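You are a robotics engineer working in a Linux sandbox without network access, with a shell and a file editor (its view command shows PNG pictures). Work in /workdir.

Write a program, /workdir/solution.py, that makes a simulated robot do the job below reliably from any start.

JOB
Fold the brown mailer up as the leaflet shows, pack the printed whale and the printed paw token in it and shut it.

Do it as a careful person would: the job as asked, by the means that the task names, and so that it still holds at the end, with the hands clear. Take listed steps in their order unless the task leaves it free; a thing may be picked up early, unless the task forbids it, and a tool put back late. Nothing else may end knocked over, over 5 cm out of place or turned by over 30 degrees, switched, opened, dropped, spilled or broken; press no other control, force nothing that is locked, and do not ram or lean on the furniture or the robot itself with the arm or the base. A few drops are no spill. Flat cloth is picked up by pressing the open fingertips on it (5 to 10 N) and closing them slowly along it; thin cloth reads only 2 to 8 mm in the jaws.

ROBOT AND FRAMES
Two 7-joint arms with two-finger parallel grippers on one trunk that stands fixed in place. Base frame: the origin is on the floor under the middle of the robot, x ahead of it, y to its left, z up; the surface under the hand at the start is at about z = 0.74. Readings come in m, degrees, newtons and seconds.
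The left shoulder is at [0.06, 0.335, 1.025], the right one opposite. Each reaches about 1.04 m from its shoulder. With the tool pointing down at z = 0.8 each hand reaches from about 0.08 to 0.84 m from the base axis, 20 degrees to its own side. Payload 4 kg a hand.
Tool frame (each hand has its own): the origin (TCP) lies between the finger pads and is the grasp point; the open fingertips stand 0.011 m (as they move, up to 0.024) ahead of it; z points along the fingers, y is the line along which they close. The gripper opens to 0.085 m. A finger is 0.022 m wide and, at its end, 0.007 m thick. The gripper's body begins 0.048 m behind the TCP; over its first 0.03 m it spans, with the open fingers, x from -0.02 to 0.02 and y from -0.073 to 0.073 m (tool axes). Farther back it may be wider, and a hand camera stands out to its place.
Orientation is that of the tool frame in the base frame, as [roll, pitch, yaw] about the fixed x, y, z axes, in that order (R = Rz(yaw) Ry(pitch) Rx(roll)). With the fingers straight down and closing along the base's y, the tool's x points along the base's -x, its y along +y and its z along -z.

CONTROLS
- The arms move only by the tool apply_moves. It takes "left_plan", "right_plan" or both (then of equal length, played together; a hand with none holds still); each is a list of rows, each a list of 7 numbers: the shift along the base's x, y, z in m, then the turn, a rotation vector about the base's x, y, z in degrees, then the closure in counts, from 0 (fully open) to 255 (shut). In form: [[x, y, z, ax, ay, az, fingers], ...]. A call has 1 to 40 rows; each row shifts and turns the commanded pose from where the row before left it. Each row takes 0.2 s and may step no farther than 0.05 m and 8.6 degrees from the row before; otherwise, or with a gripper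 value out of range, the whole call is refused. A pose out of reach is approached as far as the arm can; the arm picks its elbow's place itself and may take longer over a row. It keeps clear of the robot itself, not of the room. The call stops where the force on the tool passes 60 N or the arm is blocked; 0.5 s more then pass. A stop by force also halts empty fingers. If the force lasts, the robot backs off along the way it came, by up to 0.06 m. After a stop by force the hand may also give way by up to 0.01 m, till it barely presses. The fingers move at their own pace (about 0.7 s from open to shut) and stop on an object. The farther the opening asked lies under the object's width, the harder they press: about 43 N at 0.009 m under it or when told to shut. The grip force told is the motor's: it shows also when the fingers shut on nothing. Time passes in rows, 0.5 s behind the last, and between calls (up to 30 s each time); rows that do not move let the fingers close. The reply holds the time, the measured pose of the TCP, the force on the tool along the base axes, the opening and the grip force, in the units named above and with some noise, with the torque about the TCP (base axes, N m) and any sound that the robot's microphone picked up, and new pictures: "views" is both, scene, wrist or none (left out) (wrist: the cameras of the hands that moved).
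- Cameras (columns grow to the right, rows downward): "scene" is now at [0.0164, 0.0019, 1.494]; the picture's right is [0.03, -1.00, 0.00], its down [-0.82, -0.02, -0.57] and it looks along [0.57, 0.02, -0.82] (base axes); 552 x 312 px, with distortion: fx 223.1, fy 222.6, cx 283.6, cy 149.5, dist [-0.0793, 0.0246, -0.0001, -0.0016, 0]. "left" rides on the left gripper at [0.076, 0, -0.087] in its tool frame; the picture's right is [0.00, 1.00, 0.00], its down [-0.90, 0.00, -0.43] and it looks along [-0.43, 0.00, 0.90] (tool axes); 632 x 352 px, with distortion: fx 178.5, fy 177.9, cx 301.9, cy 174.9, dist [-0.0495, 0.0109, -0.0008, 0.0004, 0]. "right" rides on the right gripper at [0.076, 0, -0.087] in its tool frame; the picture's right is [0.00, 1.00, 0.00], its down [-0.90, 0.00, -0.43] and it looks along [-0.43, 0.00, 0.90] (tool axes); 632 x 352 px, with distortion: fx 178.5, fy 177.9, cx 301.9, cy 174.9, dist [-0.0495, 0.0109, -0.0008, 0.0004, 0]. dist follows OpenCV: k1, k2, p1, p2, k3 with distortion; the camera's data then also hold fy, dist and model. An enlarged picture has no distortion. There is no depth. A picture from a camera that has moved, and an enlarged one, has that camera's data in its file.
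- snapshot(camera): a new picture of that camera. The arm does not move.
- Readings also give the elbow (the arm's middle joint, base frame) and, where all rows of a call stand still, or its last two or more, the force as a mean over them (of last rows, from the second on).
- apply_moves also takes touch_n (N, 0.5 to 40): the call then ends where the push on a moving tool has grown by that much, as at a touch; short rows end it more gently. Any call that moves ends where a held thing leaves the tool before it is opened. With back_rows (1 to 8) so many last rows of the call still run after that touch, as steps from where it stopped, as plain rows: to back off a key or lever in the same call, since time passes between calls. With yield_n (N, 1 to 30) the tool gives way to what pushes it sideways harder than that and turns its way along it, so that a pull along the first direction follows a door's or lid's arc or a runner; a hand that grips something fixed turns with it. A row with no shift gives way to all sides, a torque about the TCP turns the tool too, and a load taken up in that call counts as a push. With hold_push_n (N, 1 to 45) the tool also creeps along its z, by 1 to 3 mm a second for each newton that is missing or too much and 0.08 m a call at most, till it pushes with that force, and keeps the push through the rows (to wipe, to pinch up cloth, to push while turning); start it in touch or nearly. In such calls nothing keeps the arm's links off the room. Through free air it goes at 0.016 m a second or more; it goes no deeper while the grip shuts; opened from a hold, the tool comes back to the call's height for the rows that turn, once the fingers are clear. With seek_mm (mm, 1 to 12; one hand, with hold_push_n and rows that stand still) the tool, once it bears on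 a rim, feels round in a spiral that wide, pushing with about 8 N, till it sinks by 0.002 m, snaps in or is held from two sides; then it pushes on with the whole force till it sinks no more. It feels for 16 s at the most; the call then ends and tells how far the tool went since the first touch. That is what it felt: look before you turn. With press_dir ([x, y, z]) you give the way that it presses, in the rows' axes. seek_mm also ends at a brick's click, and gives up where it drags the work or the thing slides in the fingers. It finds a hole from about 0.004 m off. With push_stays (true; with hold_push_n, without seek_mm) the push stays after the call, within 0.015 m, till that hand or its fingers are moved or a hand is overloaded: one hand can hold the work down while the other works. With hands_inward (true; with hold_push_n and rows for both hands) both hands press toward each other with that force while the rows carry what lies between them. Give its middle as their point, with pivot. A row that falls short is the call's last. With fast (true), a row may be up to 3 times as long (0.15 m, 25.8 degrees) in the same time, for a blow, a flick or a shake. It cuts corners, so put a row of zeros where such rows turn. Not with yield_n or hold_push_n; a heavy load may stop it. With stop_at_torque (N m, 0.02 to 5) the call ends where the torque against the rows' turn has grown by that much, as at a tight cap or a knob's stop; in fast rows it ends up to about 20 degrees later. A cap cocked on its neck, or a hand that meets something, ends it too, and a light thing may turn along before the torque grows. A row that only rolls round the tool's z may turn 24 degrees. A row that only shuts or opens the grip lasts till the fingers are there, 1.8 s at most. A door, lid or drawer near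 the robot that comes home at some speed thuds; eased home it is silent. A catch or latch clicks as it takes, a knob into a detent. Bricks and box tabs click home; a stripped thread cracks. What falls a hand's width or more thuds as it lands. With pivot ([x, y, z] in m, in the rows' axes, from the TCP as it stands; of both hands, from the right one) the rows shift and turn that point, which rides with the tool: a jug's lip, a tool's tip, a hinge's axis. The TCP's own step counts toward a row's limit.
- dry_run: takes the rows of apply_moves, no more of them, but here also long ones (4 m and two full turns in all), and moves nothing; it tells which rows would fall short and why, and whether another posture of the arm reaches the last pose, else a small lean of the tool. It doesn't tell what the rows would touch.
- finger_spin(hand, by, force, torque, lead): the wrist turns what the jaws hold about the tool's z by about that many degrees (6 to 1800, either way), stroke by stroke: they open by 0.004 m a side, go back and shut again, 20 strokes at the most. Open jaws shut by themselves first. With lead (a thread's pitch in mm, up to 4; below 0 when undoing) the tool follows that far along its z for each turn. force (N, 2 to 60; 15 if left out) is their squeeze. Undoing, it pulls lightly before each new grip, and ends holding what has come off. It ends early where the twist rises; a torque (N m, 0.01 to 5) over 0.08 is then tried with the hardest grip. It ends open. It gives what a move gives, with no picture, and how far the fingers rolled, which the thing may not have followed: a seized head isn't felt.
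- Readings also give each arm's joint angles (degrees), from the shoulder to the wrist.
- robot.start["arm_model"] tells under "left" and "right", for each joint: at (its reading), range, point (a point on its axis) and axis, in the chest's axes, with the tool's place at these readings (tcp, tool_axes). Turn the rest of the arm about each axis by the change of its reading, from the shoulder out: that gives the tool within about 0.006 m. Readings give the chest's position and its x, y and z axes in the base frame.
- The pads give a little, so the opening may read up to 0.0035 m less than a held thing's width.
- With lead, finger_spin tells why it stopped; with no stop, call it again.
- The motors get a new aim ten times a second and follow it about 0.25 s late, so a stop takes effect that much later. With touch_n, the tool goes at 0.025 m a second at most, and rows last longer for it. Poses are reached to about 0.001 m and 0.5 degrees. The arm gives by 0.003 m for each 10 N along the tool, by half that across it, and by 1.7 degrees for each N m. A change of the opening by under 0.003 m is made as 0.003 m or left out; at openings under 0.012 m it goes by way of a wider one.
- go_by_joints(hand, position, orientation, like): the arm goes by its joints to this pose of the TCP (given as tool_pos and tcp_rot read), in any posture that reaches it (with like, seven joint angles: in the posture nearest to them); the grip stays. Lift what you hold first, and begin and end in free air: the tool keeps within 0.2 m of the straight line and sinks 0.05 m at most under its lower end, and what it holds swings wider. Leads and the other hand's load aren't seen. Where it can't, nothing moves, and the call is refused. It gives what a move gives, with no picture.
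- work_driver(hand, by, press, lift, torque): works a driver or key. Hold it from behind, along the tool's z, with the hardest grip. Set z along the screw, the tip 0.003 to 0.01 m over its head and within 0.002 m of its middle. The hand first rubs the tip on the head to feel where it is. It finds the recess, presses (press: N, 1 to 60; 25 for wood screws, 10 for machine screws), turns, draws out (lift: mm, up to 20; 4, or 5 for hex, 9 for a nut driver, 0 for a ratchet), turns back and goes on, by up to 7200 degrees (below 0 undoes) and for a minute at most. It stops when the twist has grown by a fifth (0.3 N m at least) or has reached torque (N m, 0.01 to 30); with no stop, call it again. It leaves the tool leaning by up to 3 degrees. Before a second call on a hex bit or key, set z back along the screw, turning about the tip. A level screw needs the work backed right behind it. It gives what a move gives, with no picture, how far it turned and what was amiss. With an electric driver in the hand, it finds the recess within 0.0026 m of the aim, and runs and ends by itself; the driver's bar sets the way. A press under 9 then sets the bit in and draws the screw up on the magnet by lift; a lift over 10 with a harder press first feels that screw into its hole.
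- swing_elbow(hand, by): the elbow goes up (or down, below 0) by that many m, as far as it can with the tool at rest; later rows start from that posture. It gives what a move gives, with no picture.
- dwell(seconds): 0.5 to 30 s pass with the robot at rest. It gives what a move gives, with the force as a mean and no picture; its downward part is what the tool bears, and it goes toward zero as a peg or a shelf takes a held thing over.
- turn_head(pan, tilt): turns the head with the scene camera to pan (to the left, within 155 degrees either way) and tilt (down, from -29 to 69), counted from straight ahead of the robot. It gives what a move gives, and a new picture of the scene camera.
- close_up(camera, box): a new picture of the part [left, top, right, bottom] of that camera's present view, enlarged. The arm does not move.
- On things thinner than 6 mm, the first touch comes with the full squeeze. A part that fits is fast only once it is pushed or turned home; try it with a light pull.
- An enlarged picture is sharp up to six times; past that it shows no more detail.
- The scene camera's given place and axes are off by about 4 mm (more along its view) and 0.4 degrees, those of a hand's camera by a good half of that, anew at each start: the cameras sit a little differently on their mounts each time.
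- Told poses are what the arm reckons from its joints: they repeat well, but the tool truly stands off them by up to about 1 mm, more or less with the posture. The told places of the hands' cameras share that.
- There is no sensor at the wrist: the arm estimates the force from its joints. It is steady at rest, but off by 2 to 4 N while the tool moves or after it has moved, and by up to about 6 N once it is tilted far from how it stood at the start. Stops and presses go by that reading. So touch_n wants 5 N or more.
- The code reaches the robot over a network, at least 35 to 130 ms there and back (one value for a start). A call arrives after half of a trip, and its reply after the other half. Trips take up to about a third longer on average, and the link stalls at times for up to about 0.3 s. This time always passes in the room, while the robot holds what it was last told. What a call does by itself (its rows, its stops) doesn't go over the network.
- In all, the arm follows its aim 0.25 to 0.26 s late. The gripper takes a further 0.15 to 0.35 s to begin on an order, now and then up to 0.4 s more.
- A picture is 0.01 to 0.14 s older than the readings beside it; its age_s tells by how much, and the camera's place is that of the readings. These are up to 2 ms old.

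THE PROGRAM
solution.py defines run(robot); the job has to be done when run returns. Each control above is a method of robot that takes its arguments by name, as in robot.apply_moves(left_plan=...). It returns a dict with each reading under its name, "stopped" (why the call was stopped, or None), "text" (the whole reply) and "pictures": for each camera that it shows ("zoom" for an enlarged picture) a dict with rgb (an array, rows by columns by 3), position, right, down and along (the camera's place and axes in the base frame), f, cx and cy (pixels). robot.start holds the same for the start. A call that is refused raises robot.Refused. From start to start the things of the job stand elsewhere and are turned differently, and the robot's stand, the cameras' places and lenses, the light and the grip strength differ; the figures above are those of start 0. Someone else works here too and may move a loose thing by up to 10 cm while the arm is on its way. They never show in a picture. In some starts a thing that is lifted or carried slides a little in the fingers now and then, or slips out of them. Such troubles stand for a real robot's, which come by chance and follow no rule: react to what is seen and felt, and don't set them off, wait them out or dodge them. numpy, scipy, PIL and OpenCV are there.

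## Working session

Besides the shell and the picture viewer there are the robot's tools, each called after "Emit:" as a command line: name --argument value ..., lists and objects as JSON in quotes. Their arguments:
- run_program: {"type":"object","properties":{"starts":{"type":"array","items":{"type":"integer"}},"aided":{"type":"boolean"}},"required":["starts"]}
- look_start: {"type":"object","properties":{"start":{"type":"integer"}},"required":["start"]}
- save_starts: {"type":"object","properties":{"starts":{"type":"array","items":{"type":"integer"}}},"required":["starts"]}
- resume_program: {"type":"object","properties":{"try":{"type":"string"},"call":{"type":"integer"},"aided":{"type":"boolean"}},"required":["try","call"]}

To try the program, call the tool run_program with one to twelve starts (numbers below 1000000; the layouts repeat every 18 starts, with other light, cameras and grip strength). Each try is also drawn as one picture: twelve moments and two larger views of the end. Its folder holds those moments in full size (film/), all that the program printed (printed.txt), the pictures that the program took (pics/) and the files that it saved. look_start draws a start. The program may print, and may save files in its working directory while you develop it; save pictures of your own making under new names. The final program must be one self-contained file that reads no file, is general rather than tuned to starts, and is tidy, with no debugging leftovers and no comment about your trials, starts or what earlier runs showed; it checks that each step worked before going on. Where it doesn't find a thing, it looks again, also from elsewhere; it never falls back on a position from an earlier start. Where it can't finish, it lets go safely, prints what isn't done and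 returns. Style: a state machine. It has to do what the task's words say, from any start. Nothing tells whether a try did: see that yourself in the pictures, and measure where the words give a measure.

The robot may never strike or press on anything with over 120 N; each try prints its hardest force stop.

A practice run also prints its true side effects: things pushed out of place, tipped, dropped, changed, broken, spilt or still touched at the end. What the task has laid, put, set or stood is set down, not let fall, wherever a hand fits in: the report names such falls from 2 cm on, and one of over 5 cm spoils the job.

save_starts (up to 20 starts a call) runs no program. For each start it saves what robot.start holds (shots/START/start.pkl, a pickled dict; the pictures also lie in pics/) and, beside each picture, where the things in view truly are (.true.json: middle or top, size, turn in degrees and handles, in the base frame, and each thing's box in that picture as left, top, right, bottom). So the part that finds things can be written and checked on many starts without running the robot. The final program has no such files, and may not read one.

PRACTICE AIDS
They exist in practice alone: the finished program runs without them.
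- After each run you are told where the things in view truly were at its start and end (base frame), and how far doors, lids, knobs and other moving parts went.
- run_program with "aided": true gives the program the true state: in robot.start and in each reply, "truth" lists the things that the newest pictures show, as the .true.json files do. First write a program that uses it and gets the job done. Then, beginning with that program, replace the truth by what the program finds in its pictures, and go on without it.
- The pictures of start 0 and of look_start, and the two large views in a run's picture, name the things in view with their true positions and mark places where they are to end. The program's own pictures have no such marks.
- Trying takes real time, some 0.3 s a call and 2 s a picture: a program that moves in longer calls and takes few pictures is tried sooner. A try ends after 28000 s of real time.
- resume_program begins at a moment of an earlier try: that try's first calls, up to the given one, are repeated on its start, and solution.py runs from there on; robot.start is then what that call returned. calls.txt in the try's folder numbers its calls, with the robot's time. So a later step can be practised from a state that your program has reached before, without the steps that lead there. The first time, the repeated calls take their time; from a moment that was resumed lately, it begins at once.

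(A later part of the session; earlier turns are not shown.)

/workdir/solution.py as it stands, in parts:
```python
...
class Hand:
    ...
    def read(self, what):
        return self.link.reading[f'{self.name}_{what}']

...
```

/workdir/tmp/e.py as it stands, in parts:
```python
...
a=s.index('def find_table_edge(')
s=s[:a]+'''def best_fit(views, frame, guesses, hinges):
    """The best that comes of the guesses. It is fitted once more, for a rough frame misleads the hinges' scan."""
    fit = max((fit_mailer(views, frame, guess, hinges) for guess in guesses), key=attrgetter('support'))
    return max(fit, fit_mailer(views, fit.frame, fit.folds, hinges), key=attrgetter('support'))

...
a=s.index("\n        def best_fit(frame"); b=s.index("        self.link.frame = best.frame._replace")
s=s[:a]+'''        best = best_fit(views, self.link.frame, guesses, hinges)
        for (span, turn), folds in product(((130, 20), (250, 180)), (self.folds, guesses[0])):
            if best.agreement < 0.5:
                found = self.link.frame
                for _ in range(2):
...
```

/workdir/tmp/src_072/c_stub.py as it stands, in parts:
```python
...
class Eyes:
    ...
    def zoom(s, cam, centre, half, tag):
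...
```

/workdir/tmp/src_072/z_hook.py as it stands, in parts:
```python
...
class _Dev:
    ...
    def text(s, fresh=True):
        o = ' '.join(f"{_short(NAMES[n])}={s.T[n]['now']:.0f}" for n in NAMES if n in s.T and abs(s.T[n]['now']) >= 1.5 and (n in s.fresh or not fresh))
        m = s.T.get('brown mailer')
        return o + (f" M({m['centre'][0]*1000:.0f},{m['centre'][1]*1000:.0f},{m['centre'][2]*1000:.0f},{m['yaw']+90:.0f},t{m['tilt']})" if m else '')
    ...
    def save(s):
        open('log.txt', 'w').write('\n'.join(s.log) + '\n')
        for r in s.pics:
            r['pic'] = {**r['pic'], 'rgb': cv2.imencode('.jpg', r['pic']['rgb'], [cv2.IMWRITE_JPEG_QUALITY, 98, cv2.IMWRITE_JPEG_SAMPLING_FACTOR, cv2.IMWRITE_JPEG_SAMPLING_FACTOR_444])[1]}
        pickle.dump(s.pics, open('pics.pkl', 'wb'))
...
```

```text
truly, parts that move: brown mailer left inner wall turns from 90 (shut) to 0 (open) degrees: -0 at the start, -0 to 108.4 on the way, 85.5 at the end; brown mailer left wall top turns from 90 (shut) to 0 (open) degrees: -0 at the start, -0 to 97.9 on the way, 93.8 at the end; brown mailer left back ear turns from 90 (shut) to 0 (open) degrees: 0 at the start, -27.8 to 157.9 on the way, 89.4 at the end; brown mailer left outer wall turns from 90 (shut) to 0 (open) degrees: -0 at the start, -0 to 90.5 on the way, 89.5 at the end; brown mailer left lid wing turns from 90 (shut) to 0 (open) degrees: 0 at the start, 0 to 159.5 on the way, 93.8 at the end; brown mailer left front ear turns from 90 (shut) to 0 (open) degrees: -0 at the start, -16.7 to 158.4 on the way, 89.4 at the end; brown mailer right front ear turns from 90 (shut) to 0 (open) degrees: -0 at the start, -16.7 to 159.7 on the way, 89.4 at the end; brown mailer back wall turns from 90 (shut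) to 0 (open) degrees: -0 at the start, -0.1 to 148.1 on the way, 91.1 at the end
The mailer is folded, packed and shut.

start 139: the program ran to its end; ended at 789 s after 347 calls; force stops 0; side effects: none; picture: runs/072_start139/film.png
truly, at the start (base frame, m): brown mailer middle [0.482, -0.009, 0.741], turned -82.0 degrees; printed whale middle [0.564, 0.2, 0.748], turned 80.0 degrees; brown mailer inside top [0.486, -0.008, 0.743], turned -82.0 degrees; printed paw token middle [0.497, -0.409, 0.748], turned -71.0 degrees; brown mailer left inner wall middle [0.457, 0.168, 0.741], turned to -0.0 degrees (shut 90.0, open 0.0); brown mailer left wall top middle [0.461, 0.136, 0.741], turned to -0.0 degrees (shut 90.0, open 0.0); brown mailer left back ear middle [0.544, 0.102, 0.741], turned to 0.0 degrees (shut 90.0, open 0.0); brown mailer left outer wall middle [0.466, 0.103, 0.741], turned to -0.0 degrees (shut 90.0, open 0.0); brown mailer left lid wing middle [0.622, 0.105, 0.741], turned to 0.0 degrees (shut 90.0, open 0.0); brown mailer left front ear middle [0.391, 0.081, 0.741], turned to -0.0 degrees (shut 90.0, open 0.0); brown mailer back wall middle [0.559, 0.002, 0.741], turned to -0.0 degrees (shut 90.0, open 0.0); brown mailer lid middle [0.636, 0.013, 0.741], turned to -0.0 degrees (shut 90.0, open 0.0); brown mailer front wall middle [0.404, -0.019, 0.741], turned to 0.0 degrees (shut 90.0, open 0.0); brown mailer right front ear middle [0.419, -0.119, 0.741], turned to -0.0 degrees (shut 90.0, open 0.0); brown mailer right inner wall middle [0.506, -0.185, 0.741], turned to -0.0 degrees (shut 90.0, open 0.0); brown mailer tuck flap middle [0.708, 0.023, 0.741], turned to -0.0 degrees (shut 90.0, open 0.0)
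truly, at the end (base frame, m): brown mailer middle [0.469, -0.065, 0.741], turned -91.0 degrees; printed whale middle [0.473, -0.029, 0.751], turned 6.0 degrees; brown mailer inside top [0.473, -0.065, 0.743], turned -91.0 degrees; printed paw token middle [0.466, -0.097, 0.751], turned -75.0 degrees; brown mailer right wall top middle [0.468, -0.145, 0.8], turned to 94.4 degrees (shut 90.0, open 0.0); brown mailer left wall top middle [0.471, 0.015, 0.8], turned to 93.8 degrees (shut 90.0, open 0.0); brown mailer right outer wall middle [0.468, -0.149, 0.771], turned to 89.6 degrees (shut 90.0, open 0.0); brown mailer left outer wall middle [0.471, 0.018, 0.771], turned to 89.5 degrees (shut 90.0, open 0.0); brown mailer right inner wall middle [0.468, -0.142, 0.771], turned to 84.9 degrees (shut 90.0, open 0.0); brown mailer left inner wall middle [0.471, 0.011, 0.771], turned to 85.5 degrees (shut 90.0, open 0.0); brown mailer left lid wing middle [0.472, 0.005, 0.777], turned to 94.0 degrees (shut 90.0, open 0.0); brown mailer lid middle [0.47, -0.065, 0.798], turned to 91.4 degrees (shut 90.0, open 0.0); brown mailer back wall middle [0.518, -0.066, 0.771], turned to 91.1 degrees (shut 90.0, open 0.0); brown mailer tuck flap middle [0.423, -0.065, 0.77], turned to 88.1 degrees (shut 90.0, open 0.0); brown mailer front wall middle [0.42, -0.064, 0.771], turned to 89.3 degrees (shut 90.0, open 0.0); shipping box middle [0.778, -0.463, 0.77], turned 16.0 degrees
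truly, parts that move: brown mailer left inner wall turns from 90 (shut) to 0 (open) degrees: -0 at the start, -0 to 110.2 on the way, 85.5 at the end; brown mailer left wall top turns from 90 (shut) to 0 (open) degrees: -0 at the start, -0 to 98.1 on the way, 93.8 at the end; brown mailer left back ear turns from 90 (shut) to 0 (open) degrees: 0 at the start, -27.9 to 157 on the way, 89.4 at the end; brown mailer left outer wall turns from 90 (shut) to 0 (open) degrees: -0 at the start, -0 to 90.5 on the way, 89.5 at the end; brown mailer left lid wing turns from 90 (shut) to 0 (open) degrees: 0 at the start, 0 to 159.9 on the way, 94 at the end; brown mailer left front ear turns from 90 (shut) to 0 (open) degrees: -0 at the start, -10.9 to 158 on the way, 89.4 at the end; brown mailer back wall turns from 90 (shut) to 0 (open) degrees: -0 at the start, -0 to 148.3 on the way, 91.1 at the end; brown mailer lid turns from 90 (shut) to 0 (open) degrees: -0 at the start, -6.3 to 91.5 on the way, 91.4 at the end
The mailer is folded, packed and shut.
```

```bash
cd /workdir; md5sum solution.py runs/072_start131/solution.py; ls runs/072_start131/film; ls runs/072_start131/pics/*.png | tail -48 | xargs -n1 basename | tr '\n' ' '
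python3 - <<'EOF'
import glob
from PIL import Image, ImageDraw
W,H=400,226
M=Image.new('RGB',(W*4,H*3))
for k,d in enumerate(sorted(glob.glob('runs/072_start*'))):
    p=sorted(glob.glob(d+'/pics/*zoom.png'))[-4]; im=Image.open(p).convert('RGB').resize((W,H)); ImageDraw.Draw(im).text((4,4),d[-3:],fill='yellow'); M.paste(im,(k%4*W,k//4*H))
M.save('tmp/a.png')
P=sorted(glob.glob('runs/072_start131/pics/*zoom.png'))
M=Image.new('RGB',(552*3,312*2))
for k,p in enumerate([P[-20],P[-19],P[-18],P[-8],P[-7],P[-4]]):
    im=Image.open(p).convert('RGB').resize((552,312)); ImageDraw.Draw(im).text((4,4),p[-12:],fill='yellow'); M.paste(im,(k%3*552,k//3*312))
M.save('tmp/b.png')
EOF
```

```text
4c2edfec62a108c4d25f9da17b0ebb14  solution.py
4c2edfec62a108c4d25f9da17b0ebb14  runs/072_start131/solution.py
00_0s.png
01_29s.png
02_61s.png
03_101s.png
04_145s.png
05_186s.png
06_254s.png
07_321s.png
08_399s.png
09_551s.png
10_680s.png
11_817s.png
279_zoom.png 280_zoom.png 281_zoom.png 282_zoom.png 285_left.png 287_left.png 289_left.png 291_right.png 301_zoom.png 302_zoom.png 303_zoom.png 304_zoom.png 306_left.png 309_left.png 311_left.png 313_right.png 324_zoom.png 325_zoom.png 326_zoom.png 327_zoom.png 330_right.png 332_right.png 334_right.png 336_left.png 348_zoom.png 349_zoom.png 350_zoom.png 351_zoom.png 353_left.png 363_zoom.png 364_zoom.png 365_zoom.png 366_zoom.png 369_left.png 378_zoom.png 379_zoom.png 380_zoom.png 381_zoom.png 383_right.png 395_zoom.png 396_zoom.png 397_zoom.png 398_zoom.png 401_right.png 419_zoom.png 420_zoom.png 421_zoom.png 422_zoom.png 
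```

View /workdir/tmp/a.png

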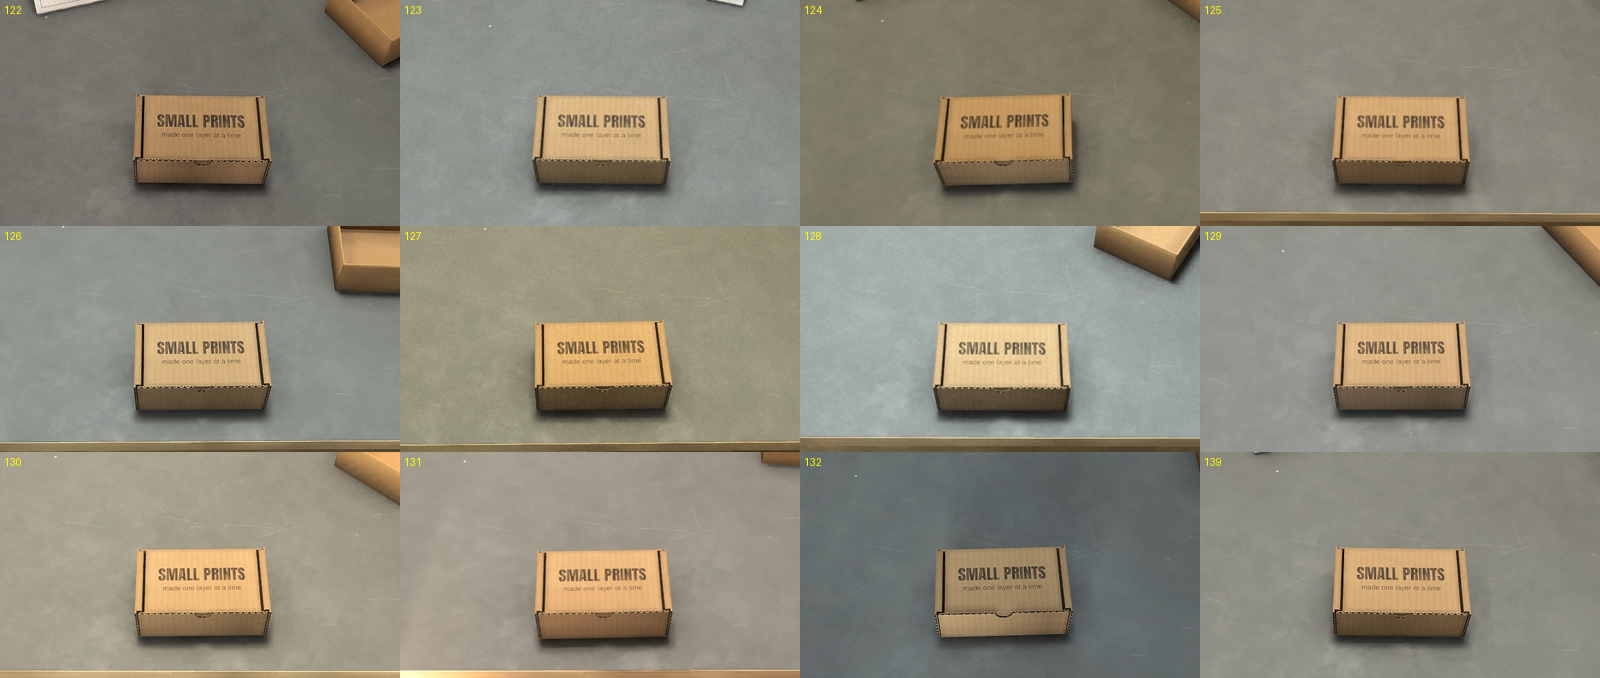

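View /workdir/tmp/b.png

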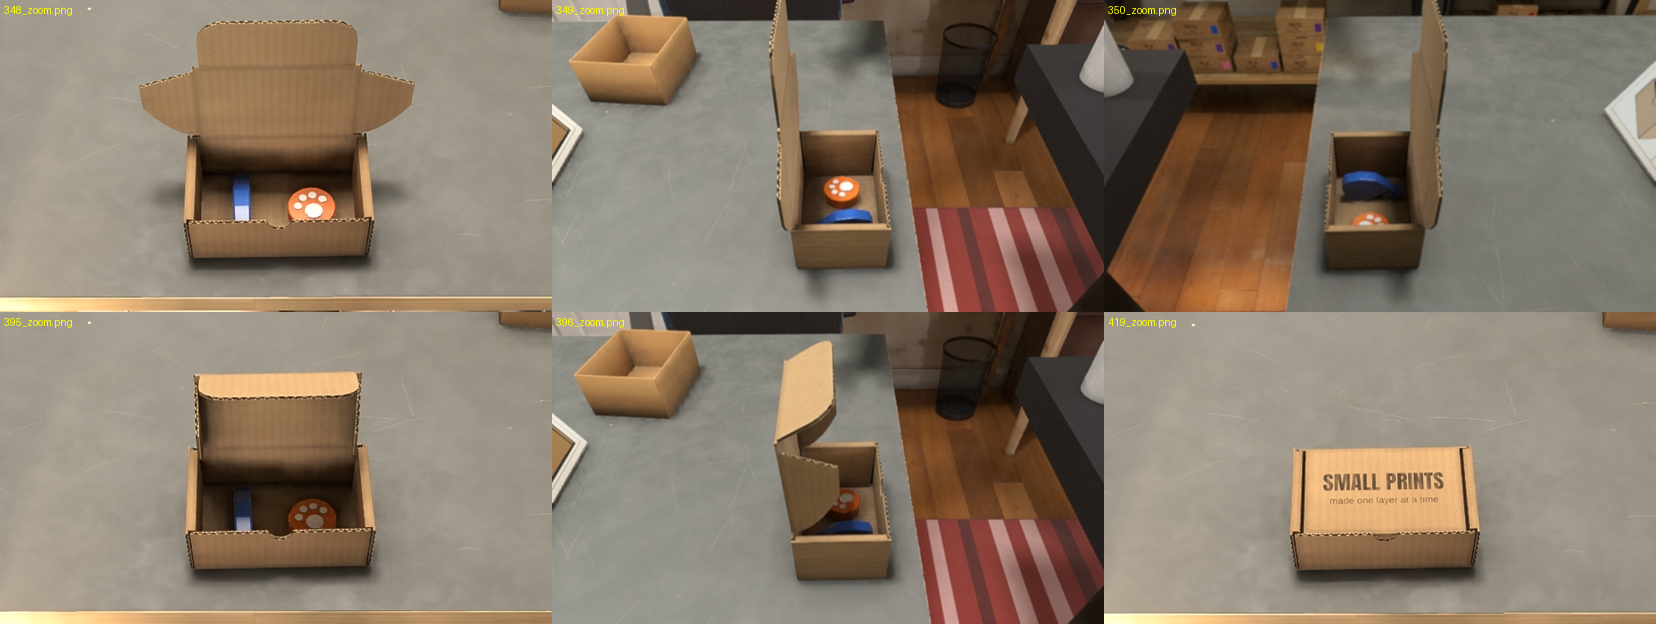

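```bash
cd /workdir; python3 - <<'EOF'
import ast,re
s=open('solution.py').read(); t=ast.parse(s)
names=[a.asname or a.name for n in ast.walk(t) if isinstance(n,(ast.Import,ast.ImportFrom)) for a in n.names]
names+=[n.name for n in ast.walk(t) if isinstance(n,(ast.FunctionDef,ast.ClassDef)) and not n.name.startswith('__')]
names+=[x.id for n in t.body if isinstance(n,ast.Assign) for x in n.targets if isinstance(x,ast.Name)]
print('unused:',[n for n in names if len(re.findall(r'\b'+n+r'\b',s))<2],'lines:',s.count('\n'))
EOF
grep -nE "open\(|pickle|truth|DEV|OPT|imwrite|print\(" solution.py; awk 'length>120' solution.py | wc -l; md5sum solution.py
```

```text
unused: [] lines: 1666
1643:            print(f'{step.aim}: {trouble}')
1655:                print('Not done:', '; '.join(left.aim for left in steps[state:]))
1662:        print('The mailer is folded, packed and shut.')
0
4c2edfec62a108c4d25f9da17b0ebb14  solution.py
```

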